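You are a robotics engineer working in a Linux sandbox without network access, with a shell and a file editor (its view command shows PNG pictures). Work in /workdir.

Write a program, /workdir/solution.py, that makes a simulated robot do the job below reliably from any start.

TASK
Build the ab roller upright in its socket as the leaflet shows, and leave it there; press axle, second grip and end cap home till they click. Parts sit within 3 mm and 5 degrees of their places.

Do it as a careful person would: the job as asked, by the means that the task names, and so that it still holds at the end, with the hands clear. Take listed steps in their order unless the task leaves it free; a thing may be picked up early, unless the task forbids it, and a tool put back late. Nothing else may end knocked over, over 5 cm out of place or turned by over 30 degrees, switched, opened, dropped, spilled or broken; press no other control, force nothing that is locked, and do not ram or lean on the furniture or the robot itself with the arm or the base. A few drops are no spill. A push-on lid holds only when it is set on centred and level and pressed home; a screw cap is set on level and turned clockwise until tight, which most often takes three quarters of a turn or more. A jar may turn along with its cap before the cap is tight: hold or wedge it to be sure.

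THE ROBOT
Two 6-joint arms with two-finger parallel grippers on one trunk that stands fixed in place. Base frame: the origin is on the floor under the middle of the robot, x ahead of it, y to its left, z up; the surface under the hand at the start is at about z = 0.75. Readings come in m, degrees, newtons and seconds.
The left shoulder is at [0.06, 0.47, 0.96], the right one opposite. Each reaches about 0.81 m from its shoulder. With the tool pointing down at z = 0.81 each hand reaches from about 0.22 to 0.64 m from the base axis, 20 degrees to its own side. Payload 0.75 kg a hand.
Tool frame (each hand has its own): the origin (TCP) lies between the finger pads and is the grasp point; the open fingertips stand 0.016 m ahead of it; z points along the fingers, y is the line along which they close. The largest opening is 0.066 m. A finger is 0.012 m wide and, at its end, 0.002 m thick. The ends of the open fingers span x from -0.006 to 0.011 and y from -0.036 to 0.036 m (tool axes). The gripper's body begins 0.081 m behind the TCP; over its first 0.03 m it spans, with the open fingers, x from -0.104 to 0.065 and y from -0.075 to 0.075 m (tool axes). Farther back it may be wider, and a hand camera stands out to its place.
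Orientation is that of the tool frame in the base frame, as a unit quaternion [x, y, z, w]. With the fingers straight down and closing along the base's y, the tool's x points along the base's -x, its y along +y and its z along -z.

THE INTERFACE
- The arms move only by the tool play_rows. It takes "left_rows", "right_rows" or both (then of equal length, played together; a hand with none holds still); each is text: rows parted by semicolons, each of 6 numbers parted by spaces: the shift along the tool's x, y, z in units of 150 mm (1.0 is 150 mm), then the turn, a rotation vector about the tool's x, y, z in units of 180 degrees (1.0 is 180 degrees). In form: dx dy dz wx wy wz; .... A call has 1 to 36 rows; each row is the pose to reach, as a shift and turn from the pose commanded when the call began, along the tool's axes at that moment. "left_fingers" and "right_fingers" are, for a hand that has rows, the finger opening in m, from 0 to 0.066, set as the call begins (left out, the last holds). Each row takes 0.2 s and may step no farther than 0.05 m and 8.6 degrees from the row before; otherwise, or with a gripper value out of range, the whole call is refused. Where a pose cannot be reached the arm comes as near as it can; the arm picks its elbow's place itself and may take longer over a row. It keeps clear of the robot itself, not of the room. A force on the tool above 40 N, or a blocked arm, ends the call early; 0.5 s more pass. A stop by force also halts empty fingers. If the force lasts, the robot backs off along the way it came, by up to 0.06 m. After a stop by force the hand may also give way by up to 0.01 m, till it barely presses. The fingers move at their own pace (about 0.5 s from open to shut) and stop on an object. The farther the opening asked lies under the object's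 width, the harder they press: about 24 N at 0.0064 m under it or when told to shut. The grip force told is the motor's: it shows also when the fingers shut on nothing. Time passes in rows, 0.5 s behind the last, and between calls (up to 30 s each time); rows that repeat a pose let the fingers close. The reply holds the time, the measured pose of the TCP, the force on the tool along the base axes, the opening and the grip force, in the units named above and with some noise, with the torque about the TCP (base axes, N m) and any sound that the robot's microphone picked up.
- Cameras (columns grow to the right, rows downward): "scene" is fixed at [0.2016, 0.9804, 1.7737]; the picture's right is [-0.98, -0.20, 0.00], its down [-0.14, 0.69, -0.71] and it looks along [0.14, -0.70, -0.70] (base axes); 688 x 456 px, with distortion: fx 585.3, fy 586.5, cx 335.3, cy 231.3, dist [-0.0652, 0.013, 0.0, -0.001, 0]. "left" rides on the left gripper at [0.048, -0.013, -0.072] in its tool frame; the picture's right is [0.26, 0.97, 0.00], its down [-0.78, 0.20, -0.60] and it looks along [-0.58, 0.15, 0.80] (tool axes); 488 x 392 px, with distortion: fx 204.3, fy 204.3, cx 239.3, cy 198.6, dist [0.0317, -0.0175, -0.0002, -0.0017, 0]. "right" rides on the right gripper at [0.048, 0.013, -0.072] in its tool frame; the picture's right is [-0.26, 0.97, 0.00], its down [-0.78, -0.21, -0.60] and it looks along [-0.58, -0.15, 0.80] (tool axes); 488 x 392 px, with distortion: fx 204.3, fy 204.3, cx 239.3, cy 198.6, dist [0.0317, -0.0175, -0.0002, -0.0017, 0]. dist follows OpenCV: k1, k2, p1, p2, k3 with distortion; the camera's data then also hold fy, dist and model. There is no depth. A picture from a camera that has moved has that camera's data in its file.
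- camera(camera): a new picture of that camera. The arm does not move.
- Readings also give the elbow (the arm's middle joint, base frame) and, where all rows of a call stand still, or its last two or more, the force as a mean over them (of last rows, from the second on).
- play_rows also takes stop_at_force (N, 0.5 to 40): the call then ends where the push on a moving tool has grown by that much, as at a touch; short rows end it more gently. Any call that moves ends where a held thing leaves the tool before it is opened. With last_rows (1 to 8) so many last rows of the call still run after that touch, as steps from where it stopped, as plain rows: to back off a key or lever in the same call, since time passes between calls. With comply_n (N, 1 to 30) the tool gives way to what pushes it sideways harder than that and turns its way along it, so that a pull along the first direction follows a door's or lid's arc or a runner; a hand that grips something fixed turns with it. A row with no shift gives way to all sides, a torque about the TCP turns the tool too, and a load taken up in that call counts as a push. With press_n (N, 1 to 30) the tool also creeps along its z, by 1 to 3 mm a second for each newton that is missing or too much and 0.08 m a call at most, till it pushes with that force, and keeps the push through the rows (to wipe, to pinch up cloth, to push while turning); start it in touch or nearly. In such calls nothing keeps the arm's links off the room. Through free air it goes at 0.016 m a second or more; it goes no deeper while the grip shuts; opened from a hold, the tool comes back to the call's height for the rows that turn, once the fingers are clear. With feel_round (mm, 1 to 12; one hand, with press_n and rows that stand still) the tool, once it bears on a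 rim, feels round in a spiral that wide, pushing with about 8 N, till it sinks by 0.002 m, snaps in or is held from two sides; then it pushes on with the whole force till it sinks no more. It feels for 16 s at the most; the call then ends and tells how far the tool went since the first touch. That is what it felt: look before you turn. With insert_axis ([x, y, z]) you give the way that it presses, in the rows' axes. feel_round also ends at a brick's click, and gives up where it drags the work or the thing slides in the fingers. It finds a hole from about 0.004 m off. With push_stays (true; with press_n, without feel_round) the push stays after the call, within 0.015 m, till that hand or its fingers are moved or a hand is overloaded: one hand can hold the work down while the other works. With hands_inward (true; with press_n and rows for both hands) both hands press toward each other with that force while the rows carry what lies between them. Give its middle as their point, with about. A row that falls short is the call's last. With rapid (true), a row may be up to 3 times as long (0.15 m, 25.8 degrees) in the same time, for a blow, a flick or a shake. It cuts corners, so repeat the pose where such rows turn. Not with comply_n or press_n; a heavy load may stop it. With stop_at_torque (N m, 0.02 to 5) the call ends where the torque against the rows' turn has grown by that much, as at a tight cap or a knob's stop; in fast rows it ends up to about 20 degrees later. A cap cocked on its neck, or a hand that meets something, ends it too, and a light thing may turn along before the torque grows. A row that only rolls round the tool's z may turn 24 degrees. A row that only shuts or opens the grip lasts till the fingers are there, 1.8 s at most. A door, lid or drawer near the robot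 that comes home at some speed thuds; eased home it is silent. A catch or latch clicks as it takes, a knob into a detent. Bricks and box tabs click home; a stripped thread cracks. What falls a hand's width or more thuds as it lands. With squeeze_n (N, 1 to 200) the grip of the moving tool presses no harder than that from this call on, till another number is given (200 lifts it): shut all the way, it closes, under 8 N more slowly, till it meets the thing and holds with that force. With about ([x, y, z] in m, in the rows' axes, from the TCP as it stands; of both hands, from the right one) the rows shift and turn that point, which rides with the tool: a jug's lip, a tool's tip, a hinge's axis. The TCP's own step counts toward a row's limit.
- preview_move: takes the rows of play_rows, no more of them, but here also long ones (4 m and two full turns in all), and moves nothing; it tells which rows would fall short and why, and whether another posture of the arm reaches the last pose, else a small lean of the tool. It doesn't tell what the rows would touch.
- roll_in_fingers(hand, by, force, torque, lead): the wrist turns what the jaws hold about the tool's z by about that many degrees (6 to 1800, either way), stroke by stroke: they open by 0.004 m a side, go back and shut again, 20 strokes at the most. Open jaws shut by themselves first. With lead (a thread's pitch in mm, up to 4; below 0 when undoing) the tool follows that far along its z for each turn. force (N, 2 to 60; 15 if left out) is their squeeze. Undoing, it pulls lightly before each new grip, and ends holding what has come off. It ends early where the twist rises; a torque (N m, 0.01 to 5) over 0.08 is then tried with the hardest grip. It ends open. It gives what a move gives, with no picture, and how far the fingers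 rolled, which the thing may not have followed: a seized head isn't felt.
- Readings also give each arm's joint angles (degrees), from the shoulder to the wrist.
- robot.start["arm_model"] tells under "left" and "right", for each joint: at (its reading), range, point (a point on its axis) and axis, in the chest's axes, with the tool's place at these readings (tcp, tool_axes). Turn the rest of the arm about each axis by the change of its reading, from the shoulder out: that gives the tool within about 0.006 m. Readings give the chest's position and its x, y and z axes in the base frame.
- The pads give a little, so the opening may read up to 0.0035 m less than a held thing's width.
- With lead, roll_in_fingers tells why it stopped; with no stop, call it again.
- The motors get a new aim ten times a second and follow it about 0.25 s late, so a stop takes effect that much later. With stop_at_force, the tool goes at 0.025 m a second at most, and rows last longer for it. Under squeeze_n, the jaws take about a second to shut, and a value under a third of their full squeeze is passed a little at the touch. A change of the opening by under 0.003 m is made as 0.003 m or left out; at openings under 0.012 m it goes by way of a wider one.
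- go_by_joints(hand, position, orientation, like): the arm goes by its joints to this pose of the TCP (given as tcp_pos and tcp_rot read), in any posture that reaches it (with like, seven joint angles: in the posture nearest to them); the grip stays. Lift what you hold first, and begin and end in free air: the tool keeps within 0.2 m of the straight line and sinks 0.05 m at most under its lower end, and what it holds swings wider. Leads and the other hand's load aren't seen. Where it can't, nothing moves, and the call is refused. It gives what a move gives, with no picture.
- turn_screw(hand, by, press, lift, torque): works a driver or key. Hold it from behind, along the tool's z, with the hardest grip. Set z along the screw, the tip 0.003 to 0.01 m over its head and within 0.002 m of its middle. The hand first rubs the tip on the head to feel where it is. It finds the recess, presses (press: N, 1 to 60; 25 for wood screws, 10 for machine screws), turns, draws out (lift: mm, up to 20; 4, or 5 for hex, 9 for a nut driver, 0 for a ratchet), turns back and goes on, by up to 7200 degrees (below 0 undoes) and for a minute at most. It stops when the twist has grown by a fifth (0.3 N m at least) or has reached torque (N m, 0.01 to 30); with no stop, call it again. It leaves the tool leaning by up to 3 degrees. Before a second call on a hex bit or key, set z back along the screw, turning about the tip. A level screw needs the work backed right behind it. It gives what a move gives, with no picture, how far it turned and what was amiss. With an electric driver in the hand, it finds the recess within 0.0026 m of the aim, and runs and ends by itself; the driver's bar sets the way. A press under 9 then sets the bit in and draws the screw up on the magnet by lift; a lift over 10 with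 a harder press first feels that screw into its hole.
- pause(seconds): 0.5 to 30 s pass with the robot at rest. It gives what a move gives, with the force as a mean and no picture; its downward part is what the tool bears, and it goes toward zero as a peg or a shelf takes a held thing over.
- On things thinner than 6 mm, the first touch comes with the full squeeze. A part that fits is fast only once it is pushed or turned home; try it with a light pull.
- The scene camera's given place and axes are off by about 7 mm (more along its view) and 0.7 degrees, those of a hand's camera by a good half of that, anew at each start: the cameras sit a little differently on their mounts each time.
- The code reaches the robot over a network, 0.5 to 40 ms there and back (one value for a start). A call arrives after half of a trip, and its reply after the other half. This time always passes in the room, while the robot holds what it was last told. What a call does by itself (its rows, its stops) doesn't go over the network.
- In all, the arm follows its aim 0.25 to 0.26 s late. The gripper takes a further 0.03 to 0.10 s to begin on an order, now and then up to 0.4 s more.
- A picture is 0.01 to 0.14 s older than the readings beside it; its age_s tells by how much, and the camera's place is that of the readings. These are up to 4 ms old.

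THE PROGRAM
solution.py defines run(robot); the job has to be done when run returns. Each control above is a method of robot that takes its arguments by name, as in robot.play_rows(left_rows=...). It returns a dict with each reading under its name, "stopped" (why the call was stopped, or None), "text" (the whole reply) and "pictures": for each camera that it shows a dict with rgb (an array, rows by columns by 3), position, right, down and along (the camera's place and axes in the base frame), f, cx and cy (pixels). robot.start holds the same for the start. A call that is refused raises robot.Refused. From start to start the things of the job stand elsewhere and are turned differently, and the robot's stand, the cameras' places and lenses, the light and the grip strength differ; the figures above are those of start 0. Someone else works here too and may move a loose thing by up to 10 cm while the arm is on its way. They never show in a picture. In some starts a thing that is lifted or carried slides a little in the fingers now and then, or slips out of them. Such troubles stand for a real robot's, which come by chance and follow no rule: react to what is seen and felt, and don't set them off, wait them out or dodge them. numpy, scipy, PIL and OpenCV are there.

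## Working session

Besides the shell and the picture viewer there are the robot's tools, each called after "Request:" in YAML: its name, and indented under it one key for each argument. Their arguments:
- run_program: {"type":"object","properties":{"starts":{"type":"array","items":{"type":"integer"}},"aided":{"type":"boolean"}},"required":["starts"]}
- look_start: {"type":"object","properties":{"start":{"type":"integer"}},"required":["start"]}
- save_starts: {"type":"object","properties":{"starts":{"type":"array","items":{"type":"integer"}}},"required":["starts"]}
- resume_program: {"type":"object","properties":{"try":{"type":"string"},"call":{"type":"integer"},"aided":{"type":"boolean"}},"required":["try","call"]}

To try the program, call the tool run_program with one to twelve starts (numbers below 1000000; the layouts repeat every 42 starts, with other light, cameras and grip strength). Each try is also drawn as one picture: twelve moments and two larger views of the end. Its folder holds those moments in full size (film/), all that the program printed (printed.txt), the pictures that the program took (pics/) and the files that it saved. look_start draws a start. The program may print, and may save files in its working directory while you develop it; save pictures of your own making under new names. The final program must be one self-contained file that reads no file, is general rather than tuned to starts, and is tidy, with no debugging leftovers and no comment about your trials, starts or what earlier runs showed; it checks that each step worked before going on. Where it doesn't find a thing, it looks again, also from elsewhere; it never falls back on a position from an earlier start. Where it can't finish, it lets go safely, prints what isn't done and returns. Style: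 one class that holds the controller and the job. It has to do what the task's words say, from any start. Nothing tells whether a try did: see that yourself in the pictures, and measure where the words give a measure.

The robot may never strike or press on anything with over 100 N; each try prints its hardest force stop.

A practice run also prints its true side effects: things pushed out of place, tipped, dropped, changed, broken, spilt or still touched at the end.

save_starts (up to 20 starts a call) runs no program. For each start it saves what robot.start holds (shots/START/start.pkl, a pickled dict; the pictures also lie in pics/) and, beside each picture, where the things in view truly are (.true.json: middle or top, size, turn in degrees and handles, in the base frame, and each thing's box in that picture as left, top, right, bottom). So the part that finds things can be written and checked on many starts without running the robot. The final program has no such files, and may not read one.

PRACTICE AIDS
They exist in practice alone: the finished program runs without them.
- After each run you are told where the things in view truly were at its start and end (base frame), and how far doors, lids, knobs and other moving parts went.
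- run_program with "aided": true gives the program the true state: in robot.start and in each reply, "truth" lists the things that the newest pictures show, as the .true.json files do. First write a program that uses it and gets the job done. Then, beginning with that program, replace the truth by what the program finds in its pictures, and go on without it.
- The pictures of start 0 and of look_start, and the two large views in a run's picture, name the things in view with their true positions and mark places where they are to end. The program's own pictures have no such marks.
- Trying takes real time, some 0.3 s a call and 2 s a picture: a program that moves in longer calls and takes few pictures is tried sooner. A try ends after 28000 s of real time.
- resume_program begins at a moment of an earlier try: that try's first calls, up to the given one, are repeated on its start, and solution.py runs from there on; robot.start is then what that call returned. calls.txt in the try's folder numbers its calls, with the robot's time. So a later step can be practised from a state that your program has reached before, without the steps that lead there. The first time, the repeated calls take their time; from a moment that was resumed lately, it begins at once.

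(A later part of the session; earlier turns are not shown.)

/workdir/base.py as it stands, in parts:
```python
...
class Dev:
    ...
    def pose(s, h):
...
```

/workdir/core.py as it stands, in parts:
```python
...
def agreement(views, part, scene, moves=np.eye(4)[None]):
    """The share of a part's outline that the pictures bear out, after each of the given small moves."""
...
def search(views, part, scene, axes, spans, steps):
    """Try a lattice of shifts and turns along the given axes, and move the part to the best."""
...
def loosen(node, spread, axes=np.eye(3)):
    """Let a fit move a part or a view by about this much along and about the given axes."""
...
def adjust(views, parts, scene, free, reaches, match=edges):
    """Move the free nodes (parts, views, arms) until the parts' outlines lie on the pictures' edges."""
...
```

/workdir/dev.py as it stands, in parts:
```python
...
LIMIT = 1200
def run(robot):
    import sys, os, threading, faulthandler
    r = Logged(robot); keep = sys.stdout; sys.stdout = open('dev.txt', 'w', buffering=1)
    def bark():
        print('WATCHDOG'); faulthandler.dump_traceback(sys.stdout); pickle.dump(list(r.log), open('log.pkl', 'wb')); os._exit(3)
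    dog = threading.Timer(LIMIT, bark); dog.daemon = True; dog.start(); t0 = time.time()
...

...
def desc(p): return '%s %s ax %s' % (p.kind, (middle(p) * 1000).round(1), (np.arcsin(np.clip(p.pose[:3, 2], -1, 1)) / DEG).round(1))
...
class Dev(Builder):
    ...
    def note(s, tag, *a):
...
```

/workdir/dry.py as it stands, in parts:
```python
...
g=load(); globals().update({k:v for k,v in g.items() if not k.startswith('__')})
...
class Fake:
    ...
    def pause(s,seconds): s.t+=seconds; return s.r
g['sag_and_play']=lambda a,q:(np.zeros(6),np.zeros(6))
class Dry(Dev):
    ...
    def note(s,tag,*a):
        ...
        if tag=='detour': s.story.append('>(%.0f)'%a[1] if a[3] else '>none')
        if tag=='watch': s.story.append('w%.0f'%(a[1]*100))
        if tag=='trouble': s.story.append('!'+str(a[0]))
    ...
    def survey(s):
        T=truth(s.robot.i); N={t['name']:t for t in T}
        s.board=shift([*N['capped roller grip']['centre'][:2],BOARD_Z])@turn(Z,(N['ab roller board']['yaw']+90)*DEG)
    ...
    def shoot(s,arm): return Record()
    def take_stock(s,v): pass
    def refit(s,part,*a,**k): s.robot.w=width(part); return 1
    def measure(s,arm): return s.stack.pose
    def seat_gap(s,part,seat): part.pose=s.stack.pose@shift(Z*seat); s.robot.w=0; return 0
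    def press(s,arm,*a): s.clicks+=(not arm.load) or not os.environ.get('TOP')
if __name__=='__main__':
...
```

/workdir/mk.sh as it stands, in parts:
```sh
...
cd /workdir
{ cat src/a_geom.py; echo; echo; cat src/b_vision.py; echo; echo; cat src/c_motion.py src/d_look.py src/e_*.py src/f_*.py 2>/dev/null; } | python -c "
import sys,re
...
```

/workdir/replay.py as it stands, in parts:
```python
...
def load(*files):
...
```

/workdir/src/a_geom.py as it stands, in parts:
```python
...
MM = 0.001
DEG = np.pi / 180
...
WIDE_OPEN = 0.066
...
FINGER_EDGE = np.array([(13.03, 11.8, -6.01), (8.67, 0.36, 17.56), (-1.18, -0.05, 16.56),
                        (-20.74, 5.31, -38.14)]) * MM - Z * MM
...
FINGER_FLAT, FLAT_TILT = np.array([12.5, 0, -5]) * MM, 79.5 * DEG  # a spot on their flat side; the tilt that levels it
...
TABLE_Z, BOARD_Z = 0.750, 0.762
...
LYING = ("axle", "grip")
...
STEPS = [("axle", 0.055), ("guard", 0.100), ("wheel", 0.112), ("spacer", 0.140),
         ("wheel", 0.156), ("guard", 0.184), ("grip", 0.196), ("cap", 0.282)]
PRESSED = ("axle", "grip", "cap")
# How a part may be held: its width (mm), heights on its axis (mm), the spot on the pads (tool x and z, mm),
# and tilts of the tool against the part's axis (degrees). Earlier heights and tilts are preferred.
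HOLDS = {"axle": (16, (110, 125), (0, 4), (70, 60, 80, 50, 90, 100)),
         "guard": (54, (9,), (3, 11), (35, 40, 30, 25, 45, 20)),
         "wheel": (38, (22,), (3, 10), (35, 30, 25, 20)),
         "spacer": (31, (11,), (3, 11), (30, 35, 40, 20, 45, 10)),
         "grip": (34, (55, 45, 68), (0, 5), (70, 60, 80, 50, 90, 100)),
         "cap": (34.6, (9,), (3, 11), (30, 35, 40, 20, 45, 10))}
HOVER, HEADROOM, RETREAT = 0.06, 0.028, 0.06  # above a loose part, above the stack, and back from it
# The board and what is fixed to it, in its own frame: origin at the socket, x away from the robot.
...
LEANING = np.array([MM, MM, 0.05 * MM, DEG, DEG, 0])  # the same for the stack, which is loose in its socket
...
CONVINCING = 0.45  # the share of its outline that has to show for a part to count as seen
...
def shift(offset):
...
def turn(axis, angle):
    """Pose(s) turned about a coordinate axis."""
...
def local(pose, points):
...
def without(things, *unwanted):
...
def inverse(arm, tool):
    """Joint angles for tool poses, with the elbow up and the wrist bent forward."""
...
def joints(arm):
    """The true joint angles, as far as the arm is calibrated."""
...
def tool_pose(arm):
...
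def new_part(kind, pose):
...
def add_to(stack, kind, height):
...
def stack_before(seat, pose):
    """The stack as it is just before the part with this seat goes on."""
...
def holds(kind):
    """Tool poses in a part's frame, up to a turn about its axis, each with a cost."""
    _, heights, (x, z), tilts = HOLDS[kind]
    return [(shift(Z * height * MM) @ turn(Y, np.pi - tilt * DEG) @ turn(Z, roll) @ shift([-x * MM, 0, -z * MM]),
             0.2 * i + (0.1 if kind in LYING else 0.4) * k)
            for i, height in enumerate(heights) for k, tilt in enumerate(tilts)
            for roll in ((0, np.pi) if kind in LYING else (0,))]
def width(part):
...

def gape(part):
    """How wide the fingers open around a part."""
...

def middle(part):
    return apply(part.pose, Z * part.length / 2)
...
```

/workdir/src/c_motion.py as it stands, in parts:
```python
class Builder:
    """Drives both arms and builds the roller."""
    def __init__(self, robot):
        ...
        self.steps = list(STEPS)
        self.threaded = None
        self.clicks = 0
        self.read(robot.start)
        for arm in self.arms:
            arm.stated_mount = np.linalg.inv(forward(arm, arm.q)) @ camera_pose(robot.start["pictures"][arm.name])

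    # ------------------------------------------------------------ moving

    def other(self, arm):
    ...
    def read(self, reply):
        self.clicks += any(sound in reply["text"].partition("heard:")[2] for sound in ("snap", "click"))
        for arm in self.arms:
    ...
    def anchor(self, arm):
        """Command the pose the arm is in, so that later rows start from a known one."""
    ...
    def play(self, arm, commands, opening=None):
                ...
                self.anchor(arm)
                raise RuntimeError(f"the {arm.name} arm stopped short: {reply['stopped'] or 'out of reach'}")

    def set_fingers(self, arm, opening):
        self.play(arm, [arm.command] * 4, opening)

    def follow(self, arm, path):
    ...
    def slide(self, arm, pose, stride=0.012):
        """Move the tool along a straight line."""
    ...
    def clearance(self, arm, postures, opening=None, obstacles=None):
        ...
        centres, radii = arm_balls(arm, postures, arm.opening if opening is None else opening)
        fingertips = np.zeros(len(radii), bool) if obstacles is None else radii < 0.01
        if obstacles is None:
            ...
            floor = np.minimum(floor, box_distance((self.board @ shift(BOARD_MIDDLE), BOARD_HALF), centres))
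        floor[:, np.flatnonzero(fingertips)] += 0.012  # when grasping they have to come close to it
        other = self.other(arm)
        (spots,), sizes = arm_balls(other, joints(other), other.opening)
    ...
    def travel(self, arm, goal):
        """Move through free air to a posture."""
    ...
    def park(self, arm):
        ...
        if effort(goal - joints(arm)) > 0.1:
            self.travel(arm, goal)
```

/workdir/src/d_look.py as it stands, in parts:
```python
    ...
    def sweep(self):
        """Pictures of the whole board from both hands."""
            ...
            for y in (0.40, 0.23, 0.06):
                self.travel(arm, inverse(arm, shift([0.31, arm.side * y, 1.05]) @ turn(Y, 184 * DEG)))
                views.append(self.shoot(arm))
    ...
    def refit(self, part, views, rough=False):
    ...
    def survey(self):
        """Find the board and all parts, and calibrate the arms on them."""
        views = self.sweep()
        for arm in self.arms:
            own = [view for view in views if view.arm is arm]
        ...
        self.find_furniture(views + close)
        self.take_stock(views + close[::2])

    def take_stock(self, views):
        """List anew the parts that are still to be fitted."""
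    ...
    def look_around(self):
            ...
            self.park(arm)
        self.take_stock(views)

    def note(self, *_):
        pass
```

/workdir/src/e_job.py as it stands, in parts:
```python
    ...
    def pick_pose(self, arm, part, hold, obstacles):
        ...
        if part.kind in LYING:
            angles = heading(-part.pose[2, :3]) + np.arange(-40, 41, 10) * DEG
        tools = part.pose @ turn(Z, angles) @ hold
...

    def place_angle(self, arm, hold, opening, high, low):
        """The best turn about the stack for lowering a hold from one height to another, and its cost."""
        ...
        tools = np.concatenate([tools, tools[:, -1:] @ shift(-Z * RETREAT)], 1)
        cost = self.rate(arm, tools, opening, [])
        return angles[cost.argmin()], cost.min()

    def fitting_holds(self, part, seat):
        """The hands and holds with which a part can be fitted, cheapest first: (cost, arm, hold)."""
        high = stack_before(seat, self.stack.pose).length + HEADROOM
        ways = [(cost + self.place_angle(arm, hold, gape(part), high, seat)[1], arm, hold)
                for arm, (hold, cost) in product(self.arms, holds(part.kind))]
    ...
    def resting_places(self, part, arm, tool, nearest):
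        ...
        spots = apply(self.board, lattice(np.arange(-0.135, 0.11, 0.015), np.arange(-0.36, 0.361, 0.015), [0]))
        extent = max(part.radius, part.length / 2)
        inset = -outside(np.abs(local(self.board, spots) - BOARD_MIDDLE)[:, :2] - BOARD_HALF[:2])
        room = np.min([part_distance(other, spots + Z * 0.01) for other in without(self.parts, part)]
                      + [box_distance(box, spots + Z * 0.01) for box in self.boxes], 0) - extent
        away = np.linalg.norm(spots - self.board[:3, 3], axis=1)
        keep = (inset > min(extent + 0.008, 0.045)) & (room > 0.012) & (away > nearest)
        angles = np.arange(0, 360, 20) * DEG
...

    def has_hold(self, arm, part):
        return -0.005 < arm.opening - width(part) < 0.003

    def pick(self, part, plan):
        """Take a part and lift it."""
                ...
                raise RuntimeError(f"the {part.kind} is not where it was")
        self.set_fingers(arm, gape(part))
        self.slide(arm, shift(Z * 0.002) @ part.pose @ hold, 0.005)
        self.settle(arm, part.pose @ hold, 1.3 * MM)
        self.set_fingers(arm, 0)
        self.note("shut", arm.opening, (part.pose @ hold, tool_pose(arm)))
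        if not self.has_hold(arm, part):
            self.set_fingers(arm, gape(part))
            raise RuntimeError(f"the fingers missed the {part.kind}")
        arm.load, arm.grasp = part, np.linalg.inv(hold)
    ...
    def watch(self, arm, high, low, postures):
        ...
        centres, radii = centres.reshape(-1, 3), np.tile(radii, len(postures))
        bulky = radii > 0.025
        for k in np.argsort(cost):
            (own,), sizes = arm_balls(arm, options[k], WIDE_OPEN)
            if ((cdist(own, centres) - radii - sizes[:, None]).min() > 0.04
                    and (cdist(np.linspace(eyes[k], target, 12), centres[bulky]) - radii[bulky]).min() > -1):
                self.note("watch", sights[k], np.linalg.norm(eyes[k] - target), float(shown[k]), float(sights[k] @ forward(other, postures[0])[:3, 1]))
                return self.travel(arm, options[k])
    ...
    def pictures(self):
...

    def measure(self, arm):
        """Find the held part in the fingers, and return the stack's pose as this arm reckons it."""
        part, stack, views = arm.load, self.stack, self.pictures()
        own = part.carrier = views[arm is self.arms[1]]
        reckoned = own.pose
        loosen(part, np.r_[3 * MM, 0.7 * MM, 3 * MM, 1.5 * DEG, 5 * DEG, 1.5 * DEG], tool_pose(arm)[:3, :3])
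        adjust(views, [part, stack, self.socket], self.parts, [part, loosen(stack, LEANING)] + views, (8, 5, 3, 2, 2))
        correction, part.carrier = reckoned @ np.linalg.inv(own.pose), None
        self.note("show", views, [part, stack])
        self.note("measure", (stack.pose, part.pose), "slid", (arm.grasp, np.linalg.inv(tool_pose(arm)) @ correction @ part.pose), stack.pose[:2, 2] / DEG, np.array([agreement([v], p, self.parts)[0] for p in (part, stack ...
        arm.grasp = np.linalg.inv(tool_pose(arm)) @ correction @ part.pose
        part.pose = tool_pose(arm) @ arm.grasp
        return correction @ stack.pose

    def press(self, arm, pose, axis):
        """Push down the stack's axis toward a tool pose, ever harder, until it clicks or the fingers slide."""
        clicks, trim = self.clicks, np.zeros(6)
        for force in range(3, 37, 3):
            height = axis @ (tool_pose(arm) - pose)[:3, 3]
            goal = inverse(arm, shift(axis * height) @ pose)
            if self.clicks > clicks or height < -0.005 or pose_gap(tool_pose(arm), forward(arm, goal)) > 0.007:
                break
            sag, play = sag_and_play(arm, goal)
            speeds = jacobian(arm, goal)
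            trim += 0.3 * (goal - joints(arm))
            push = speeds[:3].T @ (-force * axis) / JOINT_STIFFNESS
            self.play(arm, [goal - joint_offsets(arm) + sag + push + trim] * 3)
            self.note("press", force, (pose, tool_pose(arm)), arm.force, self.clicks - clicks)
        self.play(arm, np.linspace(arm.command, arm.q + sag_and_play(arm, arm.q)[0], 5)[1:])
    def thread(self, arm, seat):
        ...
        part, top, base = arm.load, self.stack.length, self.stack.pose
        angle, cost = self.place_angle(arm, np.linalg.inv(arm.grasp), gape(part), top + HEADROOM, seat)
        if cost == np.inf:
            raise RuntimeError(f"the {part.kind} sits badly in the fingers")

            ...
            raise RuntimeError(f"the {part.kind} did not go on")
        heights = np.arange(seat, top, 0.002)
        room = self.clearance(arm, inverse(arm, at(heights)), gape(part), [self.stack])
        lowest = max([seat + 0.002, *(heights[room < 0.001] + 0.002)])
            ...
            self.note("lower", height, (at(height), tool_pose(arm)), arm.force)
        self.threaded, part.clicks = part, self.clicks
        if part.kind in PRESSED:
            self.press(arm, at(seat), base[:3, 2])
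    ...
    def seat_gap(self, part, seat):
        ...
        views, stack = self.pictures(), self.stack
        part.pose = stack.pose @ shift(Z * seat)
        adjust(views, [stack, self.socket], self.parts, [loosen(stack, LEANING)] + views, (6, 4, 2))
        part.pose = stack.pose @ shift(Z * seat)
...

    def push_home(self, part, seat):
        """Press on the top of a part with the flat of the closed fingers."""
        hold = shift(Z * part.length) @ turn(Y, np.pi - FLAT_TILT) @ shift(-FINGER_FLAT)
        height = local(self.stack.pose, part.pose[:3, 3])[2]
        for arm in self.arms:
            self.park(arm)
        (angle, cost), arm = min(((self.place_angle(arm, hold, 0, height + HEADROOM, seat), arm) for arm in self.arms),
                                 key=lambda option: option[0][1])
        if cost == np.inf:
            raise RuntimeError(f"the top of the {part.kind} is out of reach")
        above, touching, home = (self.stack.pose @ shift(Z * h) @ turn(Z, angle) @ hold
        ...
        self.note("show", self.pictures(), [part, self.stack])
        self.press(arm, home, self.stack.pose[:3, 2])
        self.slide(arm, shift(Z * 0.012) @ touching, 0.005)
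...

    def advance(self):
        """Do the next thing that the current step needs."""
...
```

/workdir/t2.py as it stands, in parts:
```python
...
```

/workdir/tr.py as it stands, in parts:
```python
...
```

View /workdir/v/lay.png

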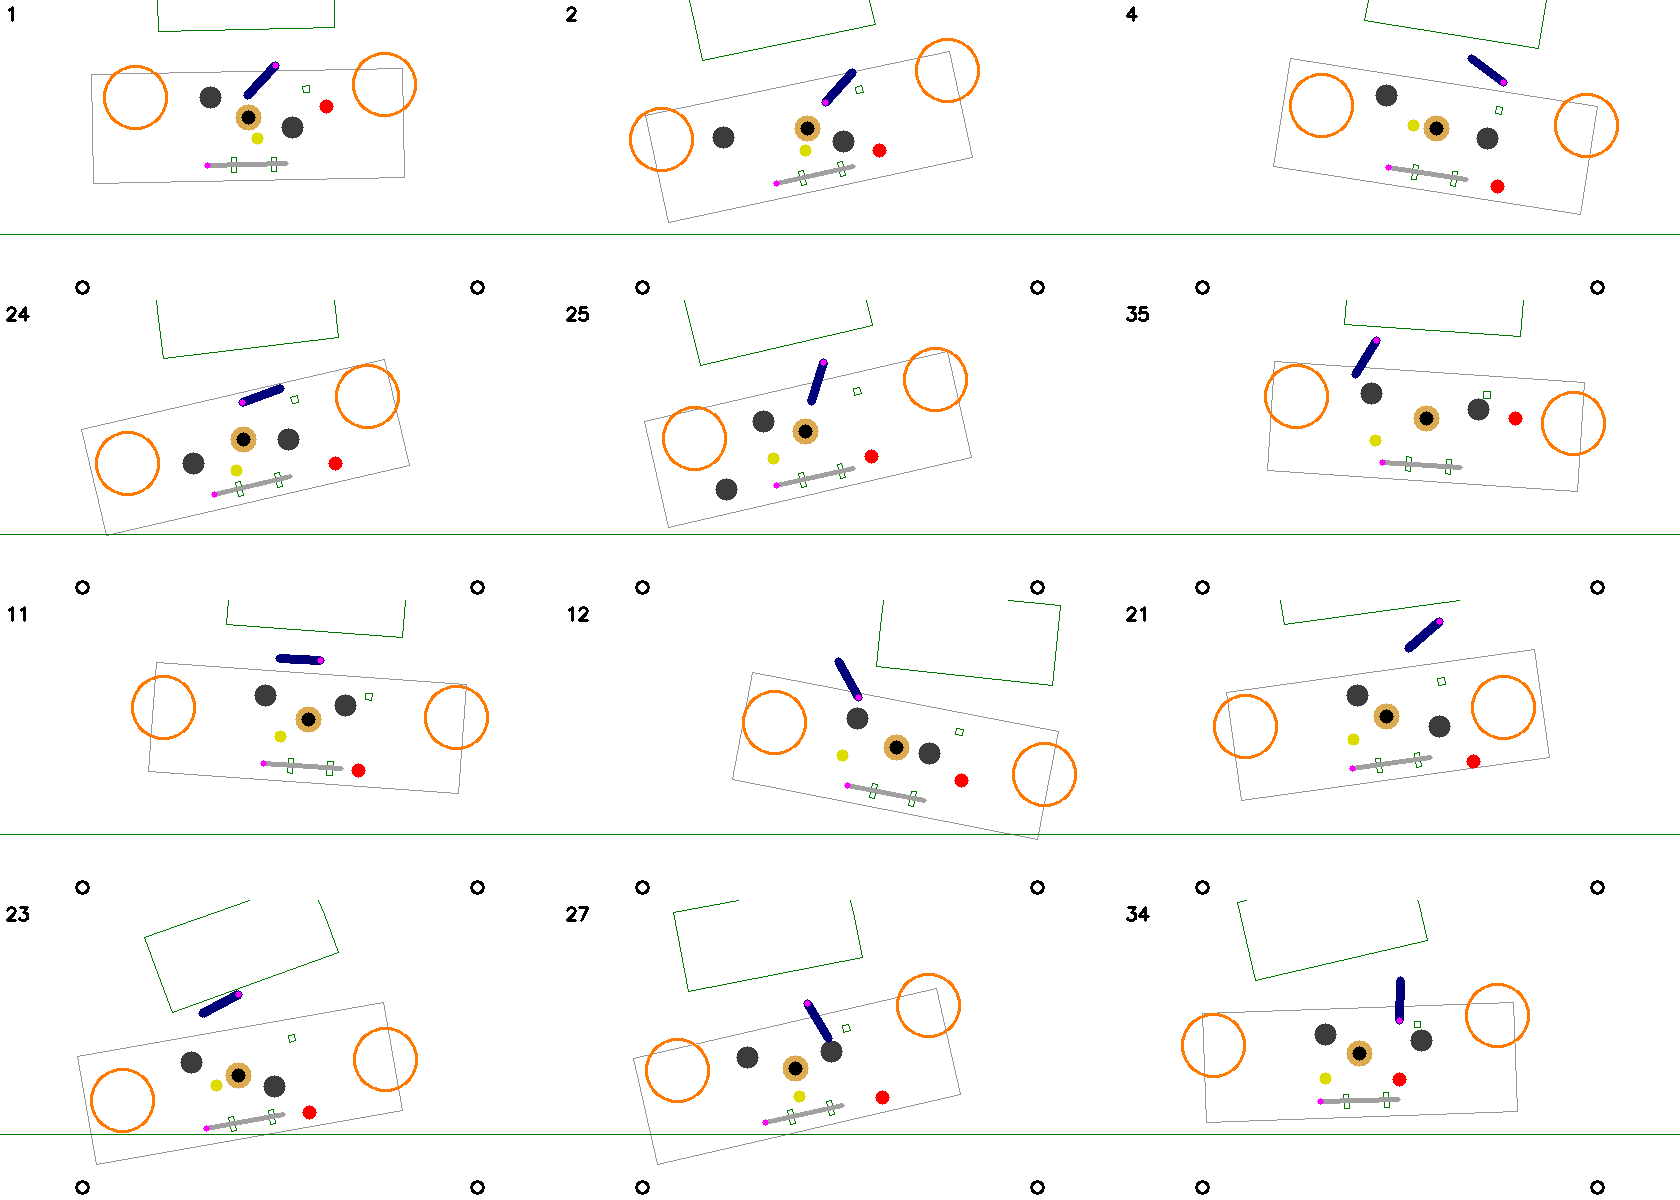

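```bash
cd /workdir && cp -r src /tmp/src_ctx2 && cat > ed.py <<'E'
def ed(path, *pairs):
    s = open('/workdir/' + path).read()
    for a, b in zip(pairs[::2], pairs[1::2]):
        if isinstance(a, tuple):
            assert s.count(a[0]) == 1, (path, s.count(a[0]), a[0])
            i = s.index(a[0]); j = s.index(a[1], i) if a[1] else len(s)
            s = s[:i] + b + s[j:]
        else:
            assert s.count(a) == 1, (path, s.count(a), a)
            s = s.replace(a, b)
    open('/workdir/' + path, 'w').write(s)
E
python - <<'E'
from ed import ed
ed('src/a_geom.py',
'"wheel": (38, (22,), (3, 10), (35, 30, 25, 20))','"wheel": (38, (24,), (3, 10), (40, 35, 45, 30, 50, 25, 20))',
'"grip": (34, (55, 45, 68), (0, 5), (70, 60, 80, 50, 90, 100))','"grip": (34, (55, 45, 68, 25), (0, 5), (70, 60, 80, 50, 90, 100, 110, 120, 40, 130, 140))')
ed('src/c_motion.py',
'''        self.threaded = None
        self.clicks = 0
''','''        self.threaded = None  # the part that is on the stack but not yet known to be home
        self.surveyed = self.in_doubt = self.clicked = False
''',
'self.clicks += any(','self.clicked |= any(',
'''                raise RuntimeError(f"the {arm.name} arm stopped short: {reply['stopped'] or 'out of reach'}")
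''','''                raise RuntimeError(f"the {arm.name} arm stopped short: {reply['stopped'] or 'out of reach'}")
            for holder in self.arms:
                if holder.load and not has_hold(holder, holder.load):
                    raise RuntimeError(f"the {holder.load.kind} has left the fingers")
''',
'''        floor[:, np.flatnonzero(fingertips)] += 0.012  # when grasping they have to come close to it
''','''        floor[:, fingertips] += 0.02 * (floor[:, fingertips] > 0)  # when grasping they have to come close to it
''',
'fingertips = np.zeros(len(radii), bool) if obstacles is None else radii < 0.01','fingertips = np.flatnonzero((radii < 0.01) & (obstacles is not None))')
ed('src/a_geom.py','''def gape(part):''','''def has_hold(arm, part):
    return -0.005 < arm.opening - width(part) < 0.003


def gape(part):''',
'''def middle(part):''','''def extent(part):
    return max(part.radius, part.length / 2)


def middle(part):''')
ed('src/d_look.py',
'''self.travel(arm, inverse(arm, shift([0.31, arm.side * y, 1.05]) @ turn(Y, 184 * DEG)))''',
'''position = [0.31, arm.side * y, 1.05] + self.random.uniform(-0.015, 0.015, 3)
                self.travel(arm, inverse(arm, shift(position) @ turn(Y, 184 * DEG)))''',
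'''        views = self.sweep()
''','''        self.park_both()
        views = self.sweep()
''',
'''        self.take_stock(views + close[::2])
''','''        self.take_stock(views + close[::2])
        self.surveyed, self.in_doubt = True, False
''',
'''        for arm in self.arms:
            self.park(arm)
        for arm in self.arms:
            for x, y''','''        self.park_both()
        for arm in self.arms:
            for x, y''',
'''        self.take_stock(views)

''','''        self.take_stock(views)
        kind, seat = self.steps[0]
        if self.threaded or len(self.loose(kind)) < [name for name, _ in self.steps].count(kind):
            for arm in self.arms:
                self.watch(arm, self.stack.length, seat, joints(self.other(arm))[None])
            part = self.threaded or new_part(kind, self.stack.pose)
            self.parts = without(self.parts, part)
            self.threaded = None if self.seat_gap(part, seat) is None else part
            self.parts += filter(None, [self.threaded])
        self.in_doubt = False

''')
ed('src/c_motion.py','''            self.travel(arm, goal)
''','''            self.travel(arm, goal)

    def park_both(self):
        for arm in self.arms:
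            self.park(arm)
''')
ed('src/e_job.py',
'def place_angle(self, arm, hold, opening, high, low):','def place_angle(self, arm, hold, opening, high, low, obstacles):',
'cost = self.rate(arm, tools, opening, [])\n        return angles[cost.argmin()], cost.min()\n',
'''cost = self.rate(arm, tools, opening, obstacles)
        return angles[cost.argmin()], cost.min()

    def fitting_angle(self, arm, part, hold, seat):
        """The same for fitting a part. Only the long parts have to be held all the way down."""
        stack = stack_before(seat, self.stack.pose)
        obstacles = without(self.parts, part) + [stack] if part.kind in LYING else []
        return self.place_angle(arm, hold, gape(part), stack.length + HEADROOM, seat, obstacles)
''',
'''        high = stack_before(seat, self.stack.pose).length + HEADROOM
        ways = [(cost + self.place_angle(arm, hold, gape(part), high, seat)[1], arm, hold)''','''        ways = [(cost + self.fitting_angle(arm, part, hold, seat)[1], arm, hold)''',
'        extent = max(part.radius, part.length / 2)\n','',
'for box in self.boxes], 0) - extent','for box in self.boxes], 0) - extent(part)',
'min(extent + 0.008','min(extent(part) + 0.008',
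('    def has_hold(self','    def pick(self'),'',
'self.has_hold(arm, part)','has_hold(arm, part)',
'''            self.set_fingers(arm, gape(part))
            raise RuntimeError(f"the fingers missed''','''            raise RuntimeError(f"the fingers missed''',
'        bulky = radii > 0.025\n','',
('            if ((cdist(own, centres)','                self.note("watch"'),'            if (cdist(own, centres) - radii - sizes[:, None]).min() > 0.04:\n',
('    def measure(self','    def press(self'),'''    def measure(self, arm):
        """Find the held part in the fingers, and return the stack's pose as this arm reckons it."""
        part, stack, views, tool = arm.load, self.stack, self.pictures(), tool_pose(arm)
        own = views[arm is self.arms[1]]
        reckoned = own.pose
        adjust(views, [stack, self.socket], self.parts, [loosen(stack, LEANING)] + views, (8, 5))
        expected = own.pose @ np.linalg.inv(reckoned) @ part.pose
        steps = np.repeat([MM, MM / extent(part)], 3)
        for spans, scale in ((steps * [4, 1, 4, 0, 4, 0], 1), (np.r_[0.012, 0, 0.012, 0, 20 * DEG, 0], 2)):
            part.pose, part.carrier = expected, own
            search(views, part, self.parts, tool[:3, :3], spans, scale * steps)
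            loosen(part, np.r_[3 * MM, 0.7 * MM, 3 * MM, 1.5 * DEG, 5 * DEG, 1.5 * DEG], tool[:3, :3])
            adjust(views, [part, stack, self.socket], self.parts, [part, stack] + views, (5, 3, 2, 2))
            score, part.carrier = agreement(views, part, self.parts)[0], None
            if score > 0.6:
                break
        correction = reckoned @ np.linalg.inv(own.pose)
        self.note("show", views, [part, stack])
        self.note("measure", (stack.pose, part.pose), "slid", (arm.grasp, np.linalg.inv(tool) @ correction @ part.pose), stack.pose[:2, 2] / DEG, np.array([agreement([v], p, self.parts)[0] for p in (part, stack) for v in (own, *without(views, own))]), scale)
        if min(score, agreement(views, stack, self.parts)[0]) < 0.4:
            raise RuntimeError(f"the {part.kind} cannot be made out over the stack")
        arm.grasp = np.linalg.inv(tool) @ correction @ part.pose
        part.pose = tool @ arm.grasp
        return correction @ stack.pose

''',
'def press(self, arm, pose, axis):','def press(self, arm, pose, axis, most=36):',
'clicks, trim = self.clicks, np.zeros(6)','trim = np.zeros(6)',
'range(3, 37, 3)','range(3, most + 1, 3)',
'if self.clicks > clicks or','if self.clicked or',
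'trim += 0.3 *','trim += 0.5 *',
'self.clicks - clicks)','self.clicked)',
'self.place_angle(arm, np.linalg.inv(arm.grasp), gape(part), top + HEADROOM, seat)','self.fitting_angle(arm, part, np.linalg.inv(arm.grasp), seat)',
'        heights = np.arange(seat, top, 0.002)\n','        self.threaded = part\n        heights = np.arange(seat, top, 0.002)\n',
'        self.threaded, part.clicks = part, self.clicks\n','',
('        part.pose = stack.pose @ shift(Z * seat)\n        search(','    def push_home'),'''        for height in np.arange(seat, stack.length + 0.01, 0.03):
            part.pose = stack.pose @ shift(Z * height)
            search(views, part, self.parts, stack.pose[:3, :3], np.r_[0, 0, 0.02, 0, 0, 0], np.full(6, 0.5 * MM))
            score = self.refit(part, views)
            self.note("show", views, [part, stack])
            self.note("seated", (stack.pose @ shift(Z * seat), part.pose), score, stack.pose[:2, 2] / DEG)
            if score > CONVINCING:
                return local(stack.pose, part.pose[:3, 3])[2] - seat
        return None

''',
('    def push_home','        if cost == np.inf:\n            raise RuntimeError(f"the top'),'''    def push_home(self, part, seat):
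        """Press on a part's top with the flat of the closed fingers, or on a ring's with a fingertip each side of the axle."""
        tilt, spot, opening, force = ((FLAT_TILT, FINGER_FLAT, 0, 36) if part.kind in PRESSED
                                      else (45 * DEG, FINGER_EDGE[1], 0.023, 9))
        hold = shift(Z * part.length) @ turn(Y, np.pi - tilt) @ shift(-spot)
        height = local(self.stack.pose, part.pose[:3, 3])[2]
        self.park_both()
        (angle, cost), arm = min(((self.place_angle(arm, hold, opening, height + HEADROOM, seat, []), arm)
                                  for arm in self.arms), key=lambda option: option[0][1])
''',
'''        self.set_fingers(arm, 0)
        self.travel(arm, inverse(arm, above))
''','''        self.set_fingers(arm, opening)
        self.travel(arm, inverse(arm, above @ shift(-Z * RETREAT)))
        self.slide(arm, above, 0.008)
''',
'self.press(arm, home, self.stack.pose[:3, 2])','self.press(arm, home, self.stack.pose[:3, 2], force)',
('    def advance(self',None),'''    def fetch(self, kind, seat):
        """Put the next part on the stack. Before the first wheel, move what would be hard to get at under it."""
        self.park_both()
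        for name, height in self.steps[::-1] if self.steps[0] == FIRST_WHEEL else self.steps[:1]:
            if not self.loose(name):
                raise RuntimeError(f"the {name} is not in sight")
            plan = self.prepare(self.loose(name)[0], height)
            if plan is None:
                return
        self.pick(self.loose(kind)[0], plan)
        self.clicked = False
        self.thread(plan.arm, seat)

    def finish(self, part, seat):
        """See that the part on the stack is home, and push it there if it is not."""
        for pushes in range(3):
            if pushes:
                self.push_home(part, seat)
            gap = self.seat_gap(part, seat)
            if gap is None:
                raise RuntimeError(f"the {part.kind} is not on the stack")
            if self.clicked if part.kind in PRESSED else gap < 0.0025:
                add_to(self.stack, *self.steps.pop(0))
                self.parts, self.threaded = without(self.parts, part), None
                self.in_doubt = self.steps[:1] == [FIRST_WHEEL]
                return
        raise RuntimeError(f"the {part.kind} is not home")

    def withdraw(self, arm):
        """Draw a hand back from whatever it was at. It keeps only a part that it holds well and that is not on the stack."""
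        if arm.load is self.threaded or arm.load and not has_hold(arm, arm.load):
            arm.load = None
        if not arm.load and arm.opening < 0.06:
            self.set_fingers(arm, min(WIDE_OPEN, max(0.03, arm.opening + 0.012)))
        tool = tool_pose(arm)
        if tool[2, 3] < BOARD_Z + HOVER:
            self.slide(arm, shift(Z * (BOARD_Z + HOVER + 0.02 - tool[2, 3])) @ tool, 0.008)
        elif self.stack and np.hypot(*local(self.stack.pose, tool[:3, 3])[:2]) < 0.03:
            self.slide(arm, shift(Z * 0.02) @ tool if arm.load else tool @ shift(-Z * RETREAT), 0.005)
        if not arm.load:
            self.set_fingers(arm, WIDE_OPEN)

    def clear_hands(self):
        """After a mishap, lay down what is still held and get both hands out of the way."""
        for arm in sorted(self.arms, key=lambda arm: not arm.load):
            self.withdraw(arm)
        for arm in sorted(self.arms, key=lambda arm: bool(arm.load)):
            if arm.load:
                places = self.resting_places(arm.load, arm, tool_pose(arm), 0.1)
                if not places:
                    raise RuntimeError(f"there is no place to lay the {arm.load.kind} down")
                self.lay_down(arm, places[0][1])
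            self.park(arm)
            self.anchor(arm)

    def advance(self):
        """Do the next thing that the job needs."""
        kind, seat = self.steps[0]
        if not self.surveyed:
            self.survey()
        elif self.in_doubt:
            self.look_around()
        elif self.threaded:
            self.finish(self.threaded, seat)
        else:
            self.fetch(kind, seat)

    def attempt(self, action):
        """Whether an action went without a mishap."""
        try:
            action()
        except (RuntimeError, self.robot.Refused) as mishap:
            print(f"Mishap: {mishap}.")
            self.note("trouble", mishap)
            return False
        return True

    def build(self):
        for arm in self.arms:
            self.anchor(arm)
        mishaps = 0
        for _ in range(MOST_ACTIONS):
            if self.steps and mishaps < MOST_MISHAPS and not self.attempt(self.advance):
                mishaps, self.in_doubt = mishaps + 1, True
                if not any(self.attempt(self.clear_hands) for _ in range(4)):
                    break
        self.attempt(self.park_both)
        if self.steps:
            print("Not done. Still to be fitted:", ", ".join(kind for kind, _ in self.steps))
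        elif self.stack.pose[2, 2] < np.cos(3 * DEG):
            print("Not done. The roller is built, but leans in its socket.")
        else:
            print("The roller is built and stands in its socket.")
''')
ed('src/a_geom.py','PRESSED = ("axle", "grip", "cap")\n','PRESSED = ("axle", "grip", "cap")\nFIRST_WHEEL = STEPS[2]\nMOST_ACTIONS, MOST_MISHAPS = 70, 12\n')
open('src/f_run.py','w').write('''

def run(robot):
    Builder(robot).build()
''')
ed('dry.py',"    def take_stock(s,v): pass\n","    def take_stock(s,v): pass\n",
"def press(s,arm,*a): s.clicks+=(not arm.load) or not os.environ.get('TOP')","def press(s,arm,*a): s.clicked|=(not arm.load) or not os.environ.get('TOP')",
"        T=truth(s.robot.i); N=","        s.surveyed=True; T=truth(s.robot.i); N=",
"g['sag_and_play']=","g['MOST_MISHAPS']=2; g['print']=(lambda *a:0) if len(sys.argv)>2 else print\ng['sag_and_play']=",
"if tag=='watch': s.story.append('w%.0f'%(a[1]*100))","if tag=='watch' and a[1]>.27: s.story.append('w%.0f'%(a[1]*100))")
E
./mk.sh dev.py t2.py; export OMP_NUM_THREADS=1 OPENBLAS_NUM_THREADS=1; (timeout 560 python dry.py $(seq 0 19) > /tmp/d1.txt 2>&1 & timeout 560 python dry.py $(seq 20 39) > /tmp/d2.txt 2>&1; wait); cat /tmp/d1.txt /tmp/d2.txt | cut -c1-230
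```

```text
1520 final.py
0 LEFT 212s cpu6 ax:R70/0.4 gu:L35/0.7 >none !the grip cannot be got at >none !the grip cannot be got at
1 LEFT 260s cpu6 ax:L70/0.4 gu:L35/0.6 >(inf) ca:R30/0.2 >none !the grip cannot be got at >none !the grip cannot be got at
2 LEFT 221s cpu6 ax:R70/0.5 gu:L35/0.7 >none !the grip cannot be got at >none !the grip cannot be got at
3 LEFT 208s cpu6 ax:R70/0.4 gu:R35/0.5 >none !the grip cannot be got at >none !the grip cannot be got at
4 ok 632s cpu14 ax:R70/0.4 gu:R35/0.6 >(inf) gu:L35/0.2 >(inf) sp:L35/0.6 wh:L45/1.7 sp:R35/0.8 wh:R40/0.6 gu:R35/0.3 gr:R90/2.1 ca:R30/0.4
5 LEFT 224s cpu5 ax:R80/0.6 gu:R35/0.7 >none !the grip cannot be got at >none !the grip cannot be got at
6 ok 600s cpu11 ax:R60/0.8 gu:R35/1.3 >(inf) sp:L30/0.5 wh:L40/0.5 sp:R30/0.3 wh:R40/0.6 gu:L40/0.7 gr:R80/1.3 ca:R30/0.4
7 ok 597s cpu12 ax:R70/0.7 gu:R35/0.4 wh:L40/0.7 !the left arm has no free way sp:L35/1.2 wh:R40/0.4 gu:L40/0.9 gr:R70/0.5 ca:R40/1.2
8 ok 620s cpu12 ax:R70/0.5 gu:R35/0.4 >(inf) gr:R90/2.0 >(inf) sp:L30/0.2 wh:L40/0.7 sp:L30/0.4 wh:R40/0.4 gu:L40/0.7 gr:R80/0.5 ca:R40/1.2
9 ok 594s cpu10 ax:L70/0.4 gu:L35/0.6 >(inf) sp:L30/0.3 wh:L40/0.7 sp:L30/0.4 wh:R40/0.5 gu:R35/0.7 gr:R70/0.3 ca:L30/0.7
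10 LEFT 225s cpu7 ax:R70/0.4 gu:R35/0.6 >none !the grip cannot be got at >none !the grip cannot be got at
11 ok 645s cpu16 ax:R70/0.4 gu:R35/0.5 >(inf) gr:R130/4.7 >(inf) sp:R30/0.2 wh:L45/1.5 sp:R30/0.4 wh:R40/0.6 gu:L40/1.4 gr:L70/0.5 ca:R30/0.3
12 LEFT 209s cpu6 ax:R80/0.5 gu:R35/0.7 >none !the grip cannot be got at >none !the grip cannot be got at
13 ok 552s cpu10 ax:R80/0.6 gu:R35/0.7 wh:L45/1.6 sp:R30/0.4 wh:R40/0.6 gu:L40/1.6 gr:R90/2.2 ca:R30/0.3
14 ok 644s cpu14 ax:R80/0.6 gu:R35/0.6 >(inf) gr:R110/1.2 >(inf) sp:L30/0.5 wh:R40/0.7 sp:R30/0.5 wh:R50/2.6 gu:R35/0.4 gr:L70/0.6 ca:R30/0.5
15 ok 607s cpu13 ax:R70/0.5 gu:L35/0.4 >(inf) gr:L130/2.1 wh:L40/0.7 sp:R40/3.6 wh:R40/0.6 gu:R35/0.4 gr:L80/1.3 ca:R30/0.4
16 ok 663s cpu15 ax:R70/1.6 gu:R35/0.7 >(inf) gr:L100/1.3 >(inf) sp:L30/0.3 wh:L40/0.6 sp:L30/0.4 wh:R40/0.7 gu:L35/0.3 gr:R80/1.2 ca:R30/0.4
17 ok 604s cpu10 ax:R70/0.4 gu:R35/0.4 >(inf) sp:L30/0.2 wh:L40/0.6 sp:L30/0.4 wh:R40/0.4 gu:L40/0.8 gr:R70/2.1 ca:L40/1.1
18 ok 583s cpu9 ax:R70/0.4 gu:R35/1.6 >(inf) sp:R30/0.7 wh:L40/1.2 sp:R30/0.4 wh:R40/0.5 gu:R35/0.4 gr:R70/2.5 ca:R30/0.4
19 ok 684s cpu16 ax:R60/0.8 gu:L35/0.5 >(inf) gr:R90/1.9 >(inf) sp:L35/1.2 wh:R40/0.6 sp:L30/0.4 wh:L40/0.7 gu:L35/0.4 gr:R60/0.6 ca:R30/0.4
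20 LEFT 208s cpu6 ax:R70/0.4 gu:L35/0.5 >none !the grip cannot be got at >none !the grip cannot be got at
21 LEFT 214s cpu5 ax:R70/0.4 gu:L35/0.4 >none !the grip cannot be got at >none !the grip cannot be got at
22 ok 610s cpu13 ax:R70/0.4 gu:R35/0.6 >(inf) sp:L35/0.7 wh:L40/0.6 sp:L30/0.4 wh:R40/0.5 gu:L35/0.4 gr:L80/3.1 ca:R30/0.4
23 LEFT 219s cpu6 ax:R60/3.4 gu:R35/0.5 >none !the grip cannot be got at >none !the grip cannot be got at
24 LEFT 229s cpu7 ax:L70/0.4 gu:L35/0.6 >none !the grip cannot be got at >none !the grip cannot be got at
25 LEFT 217s cpu5 ax:R70/0.5 gu:L35/0.6 >none !the grip cannot be got at >none !the grip cannot be got at
26 ok 589s cpu13 ax:R70/0.4 gu:R35/0.6 >(inf) sp:R30/0.2 wh:R40/0.6 sp:R30/0.3 wh:L40/0.5 gu:L35/0.3 gr:R50/2.2 ca:R30/0.4
27 ok 638s cpu15 ax:L70/1.0 gu:L35/0.9 >(inf) sp:L30/2.3 wh:L40/0.9 sp:L30/0.2 wh:R40/0.5 gu:L40/0.9 gr:R70/3.5 ca:L30/1.2
28 ok 581s cpu10 ax:R70/1.0 gu:R35/0.7 wh:R40/0.7 sp:L30/0.5 wh:L40/0.4 gu:L35/0.4 gr:R80/1.4 ca:R30/0.7
29 ok 554s cpu9 ax:R70/0.5 gu:L45/3.0 wh:L45/2.2 sp:L45/2.6 wh:R40/0.6 gu:R35/0.7 gr:R60/0.8 ca:R30/0.4
30 ok 590s cpu13 ax:L70/0.4 gu:L35/0.9 >(inf) sp:L30/0.3 wh:L40/0.7 sp:L30/0.4 wh:R40/0.4 gu:R35/1.4 gr:L80/2.5 ca:L35/0.7
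31 ok 626s cpu15 ax:R70/1.4 gu:R40/0.9 >(inf) gr:L50/1.5 >(inf) sp:L30/0.6 wh:L40/0.6 sp:L30/0.4 wh:R40/0.6 gu:L40/0.7 gr:L70/0.7 ca:L30/0.8
32 ok 608s cpu11 ax:R70/0.4 gu:L35/0.4 >(inf) sp:L35/0.7 wh:R40/0.7 sp:L30/0.6 wh:L40/0.4 gu:L35/0.3 gr:R70/0.8 ca:R30/0.5
33 ok 617s cpu11 ax:R70/0.6 gu:R35/0.6 >(inf) gr:L70/0.3 wh:R40/0.7 sp:L30/0.4 wh:L40/0.4 gu:L40/0.7 gr:L70/0.5 ca:R30/0.4
34 ok 638s cpu13 ax:R70/0.4 gu:L35/0.6 >(inf) gr:R130/1.4 wh:R40/0.7 sp:L40/2.0 wh:L40/0.6 gu:R40/1.4 gr:R80/0.7 ca:R45/2.5
35 ok 555s cpu8 ax:R70/0.4 gu:R35/0.5 wh:L45/1.5 sp:R35/0.9 wh:R40/0.5 gu:L40/4.6 gr:L60/1.3 ca:R30/0.3
36 ok 630s cpu12 ax:R60/1.4 gu:R35/0.8 >(inf) sp:L30/0.1 wh:R40/0.5 sp:R30/0.5 wh:R40/0.8 gu:R30/1.5 gr:R70/0.5 ca:R10/3.2
37 ok 554s cpu10 ax:R70/0.4 gu:R35/0.6 wh:L40/0.8 sp:R30/0.3 wh:R40/0.5 gu:R35/0.2 gr:R50/1.3 ca:R30/0.3
38 ok 562s cpu11 ax:R70/0.4 gu:R35/0.6 wh:L40/0.6 sp:R30/0.4 wh:R40/0.6 gu:L40/0.7 gr:R70/0.4 ca:R30/0.3
39 ok 676s cpu15 ax:L70/1.5 gu:R35/0.5 >(inf) gr:L110/0.7 wh:L40/1.3 sp:L30/0.5 wh:R40/0.5 gu:L40/0.9 gr:R70/0.5 !the right arm has no free way ca:R40/1.3
```

```bash
cd /workdir && python - <<'E'
from ed import ed
ed('src/a_geom.py',
('# How a part may be held','HOVER, HEADROOM'),'''# How a part may be held: its width (mm), spots (mm) given as a height on its axis and the tool's x and z there,
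# and tilts of the tool against the part's axis (degrees). Earlier spots and tilts are preferred.
HOLDS = {"axle": (16, [(110, 0, 4), (125, 0, 4), (110, 3, 11), (150, 3, 11), (70, 3, 11)],
                  (70, 60, 80, 50, 90, 100, 115, 130)),
         "guard": (54, [(9, 3, 11)], (35, 40, 30, 25, 45, 20, 5, -10)),
         "wheel": (38, [(24, 3, 10)], (40, 35, 45, 30, 50, 25, 20, 5)),
         "spacer": (31, [(11, 3, 11)], (30, 35, 40, 20, 45, 10, -5)),
         "grip": (34, [(55, 0, 5), (45, 0, 5), (68, 0, 5), (50, 3, 12), (72, 3, 12), (25, 3, 12)],
                  (70, 60, 80, 50, 90, 100, 110, 120, 40, 130, 140)),
         "cap": (34.6, [(9, 3, 11)], (30, 35, 40, 20, 45, 10, -5))}
''',
'_, heights, (x, z), tilts = HOLDS[kind]','_, spots, tilts = HOLDS[kind]',
'for i, height in enumerate(heights)','for i, (height, x, z) in enumerate(spots)')
ed('src/e_job.py','np.arange(-40, 41, 10) * DEG','np.arange(-30, 31, 5) * DEG')
E
./mk.sh dev.py t2.py; export OMP_NUM_THREADS=1 OPENBLAS_NUM_THREADS=1; (timeout 560 python dry.py 0 1 2 3 5 10 > /tmp/d1.txt 2>&1 & timeout 560 python dry.py 11 12 20 21 23 24 25 > /tmp/d2.txt 2>&1; wait); cat /tmp/d1.txt /tmp/d2.txt | cut -c1-200; python mont.py v/m.jpg 2 1 shots/{12,21,23,11}/pics/000_scene.png 2>&1 | tail -1; ls shots/12 shots/12/pics
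```

```text
1522 final.py
0 ok 625s cpu15 ax:R70/0.4 gu:L35/0.7 >none >(inf) sp:L35/0.6 >none wh:R40/0.6 sp:L35/1.2 wh:L40/0.5 gu:R35/0.6 >(7) gr:R80/6.3 gr:R80/0.5 ca:R35/0.8
1 ok 658s cpu16 ax:L70/0.4 gu:L35/0.6 >(inf) ca:R30/0.2 >(inf) gr:L60/3.4 >(inf) sp:L35/0.9 wh:L40/0.6 sp:L30/0.2 wh:R45/1.9 gu:R45/2.6 gr:L70/0.5 ca:L40/1.0
2 ok 643s cpu15 ax:R70/0.5 gu:L35/0.7 >(inf) gr:R80/3.1 >(inf) sp:L35/1.5 wh:L40/0.6 sp:L30/0.4 wh:R45/2.8 gu:L35/0.4 gr:R70/0.5 ca:L30/0.4
3 ok 548s cpu12 ax:R70/0.4 gu:R35/0.5 wh:L40/0.7 sp:L40/1.5 wh:R40/0.4 gu:R35/0.3 gr:L70/2.1 ca:R40/1.1
5 ok 681s cpu15 ax:R70/0.5 gu:R35/0.7 >(inf) gr:R60/1.3 >(inf) gu:L35/0.1 wh:R40/0.7 sp:R30/0.5 >(inf) wh:L40/0.3 wh:R40/0.5 gu:R35/0.7 gr:R70/0.9 ca:R30/0.4
10 ok 632s cpu17 ax:R70/0.4 gu:R35/0.6 >(inf) gr:L70/2.9 >(inf) sp:L30/0.2 wh:R40/0.6 sp:R30/0.6 wh:L40/0.5 gu:L35/0.4 gr:L70/0.5 ca:R30/0.3
11 ok 620s cpu15 ax:R70/0.4 gu:R35/0.5 >(inf) gr:R120/2.9 >(inf) sp:R30/0.2 wh:L45/1.5 sp:R30/0.4 wh:R40/0.6 gu:L40/1.4 gr:L70/0.5 ca:R30/0.3
12 ok 638s cpu15 ax:R80/0.5 gu:R35/0.7 >(inf) gr:R120/3.2 >(6) gu:L35/0.1 wh:L50/2.6 sp:R30/0.4 wh:R35/1.2 gu:R35/0.3 gr:R70/0.5 ca:R30/0.4
20 ok 624s cpu17 ax:R70/0.4 gu:L35/0.5 >(inf) gr:L70/2.3 >(inf) sp:L30/0.4 wh:L40/0.6 sp:L35/0.9 wh:R40/0.4 gu:R40/2.0 gr:L70/0.7 ca:R40/1.3
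21 LEFT 214s cpu7 ax:R70/0.4 gu:L35/0.4 >none !the grip cannot be got at >none !the grip cannot be got at
23 ok 651s cpu16 ax:R60/2.8 gu:R35/0.5 >(inf) gr:L80/4.0 >(inf) sp:L35/1.1 wh:L40/1.2 sp:L30/0.5 wh:R40/0.4 gu:L40/0.9 gr:R80/0.8 ca:R40/1.3
24 ok 610s cpu16 ax:L70/0.4 gu:L35/0.6 >(inf) sp:L30/0.3 wh:L40/0.8 sp:L30/0.4 wh:R40/1.0 gu:L35/0.4 gr:R50/3.6 ca:L30/0.1
25 ok 621s cpu15 ax:R70/0.5 gu:L35/0.6 >(inf) gr:L70/2.0 wh:L40/0.7 sp:L40/2.0 wh:R45/1.3 gu:L35/0.4 gr:L70/1.2 ca:L30/0.2 !the left arm has no free way ca:L30/0.2
shots/12:
pics
start.pkl

shots/12/pics:
000_left.json
000_left.png
000_left.true.json
000_right.json
000_right.png
000_right.true.json
000_scene.json
000_scene.png
000_scene.true.json
```

View /workdir/v/m.jpg

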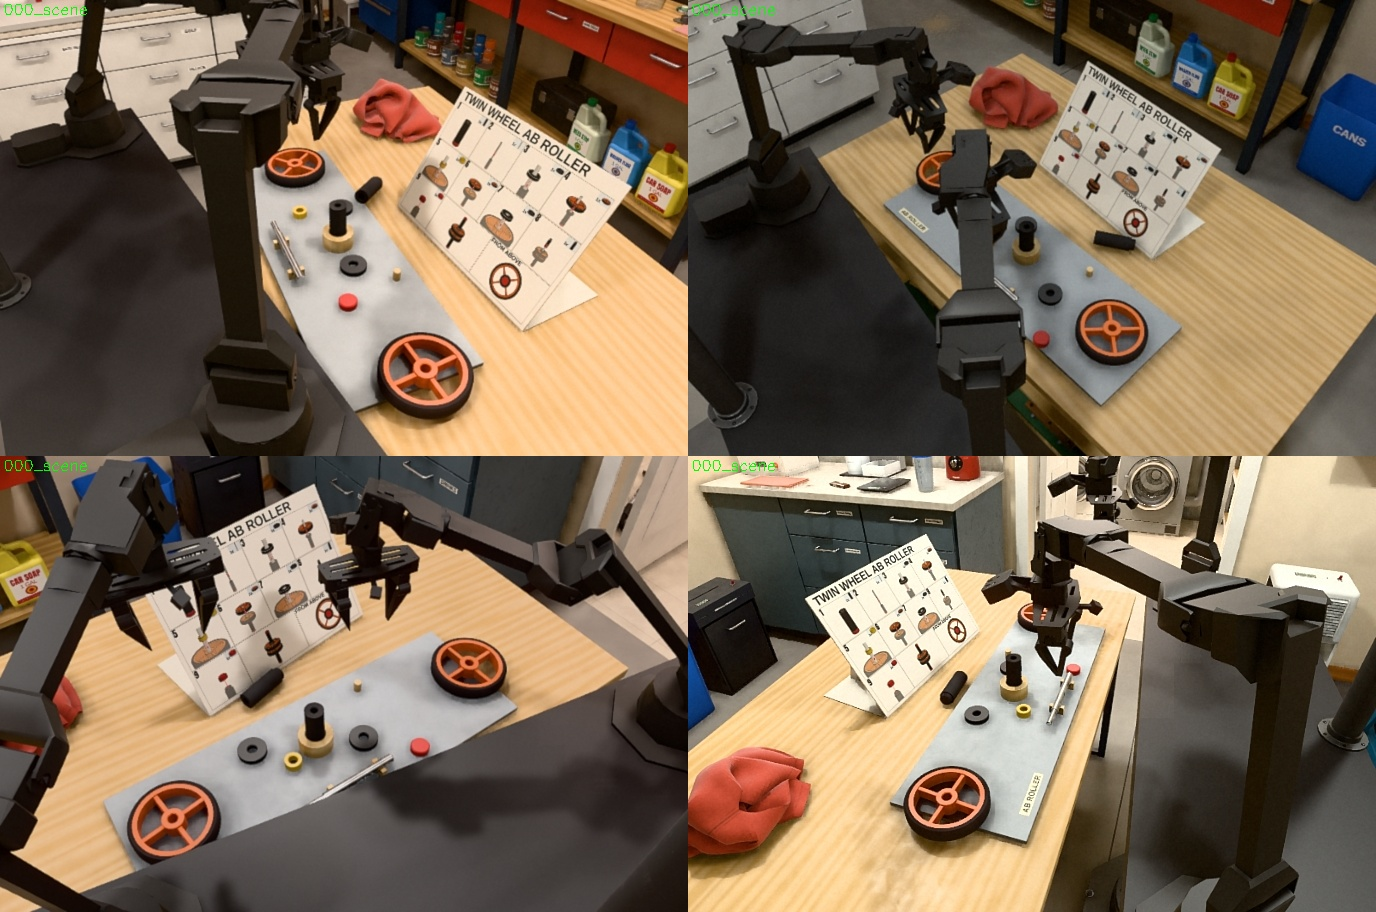

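```bash
cd /workdir && cat > /tmp/b.py <<'E'
import sys
from dry import *
for i in (21,0,23):
    b=Dry(Fake(i)); b.story=[]; b.survey()
    for a in b.arms: b.anchor(a); b.park(a)
    p=b.loose('grip')[0]; sys.stdout.write('%d %s leaflet %s\n'%(i,desc(p),[(t['centre'],t['yaw']) for t in truth(i) if 'leaflet' in t['name']]))
    for a in b.arms:
        for name,boxes in (('all',b.boxes),('no leaflet',b.boxes[:1])):
            keep=b.boxes; b.boxes=boxes
            pl=b.plan(p,[(c,a,h) for h,c in holds('grip')],without(b.parts,p)); b.boxes=keep
            sys.stdout.write('  %s %s %.1f %s\n'%(a.name,name,pl.cost,pl.cost<99 and (inverse(a,pl.tool)/DEG,np.linalg.inv(p.pose)@pl.tool[:,2],pl.tool[2,1])))
E
PYTHONPATH=. python /tmp/b.py
```

```text
Traceback (most recent call last):
  File "/tmp/b.py", line 2, in <module>
    from dry import *
  File "/workdir/dry.py", line 3, in <module>
    from replay import load,Refused
  File "/workdir/replay.py", line 2, in <module>
    import sys, pickle, glob, cv2, os
ModuleNotFoundError: No module named 'cv2'
```

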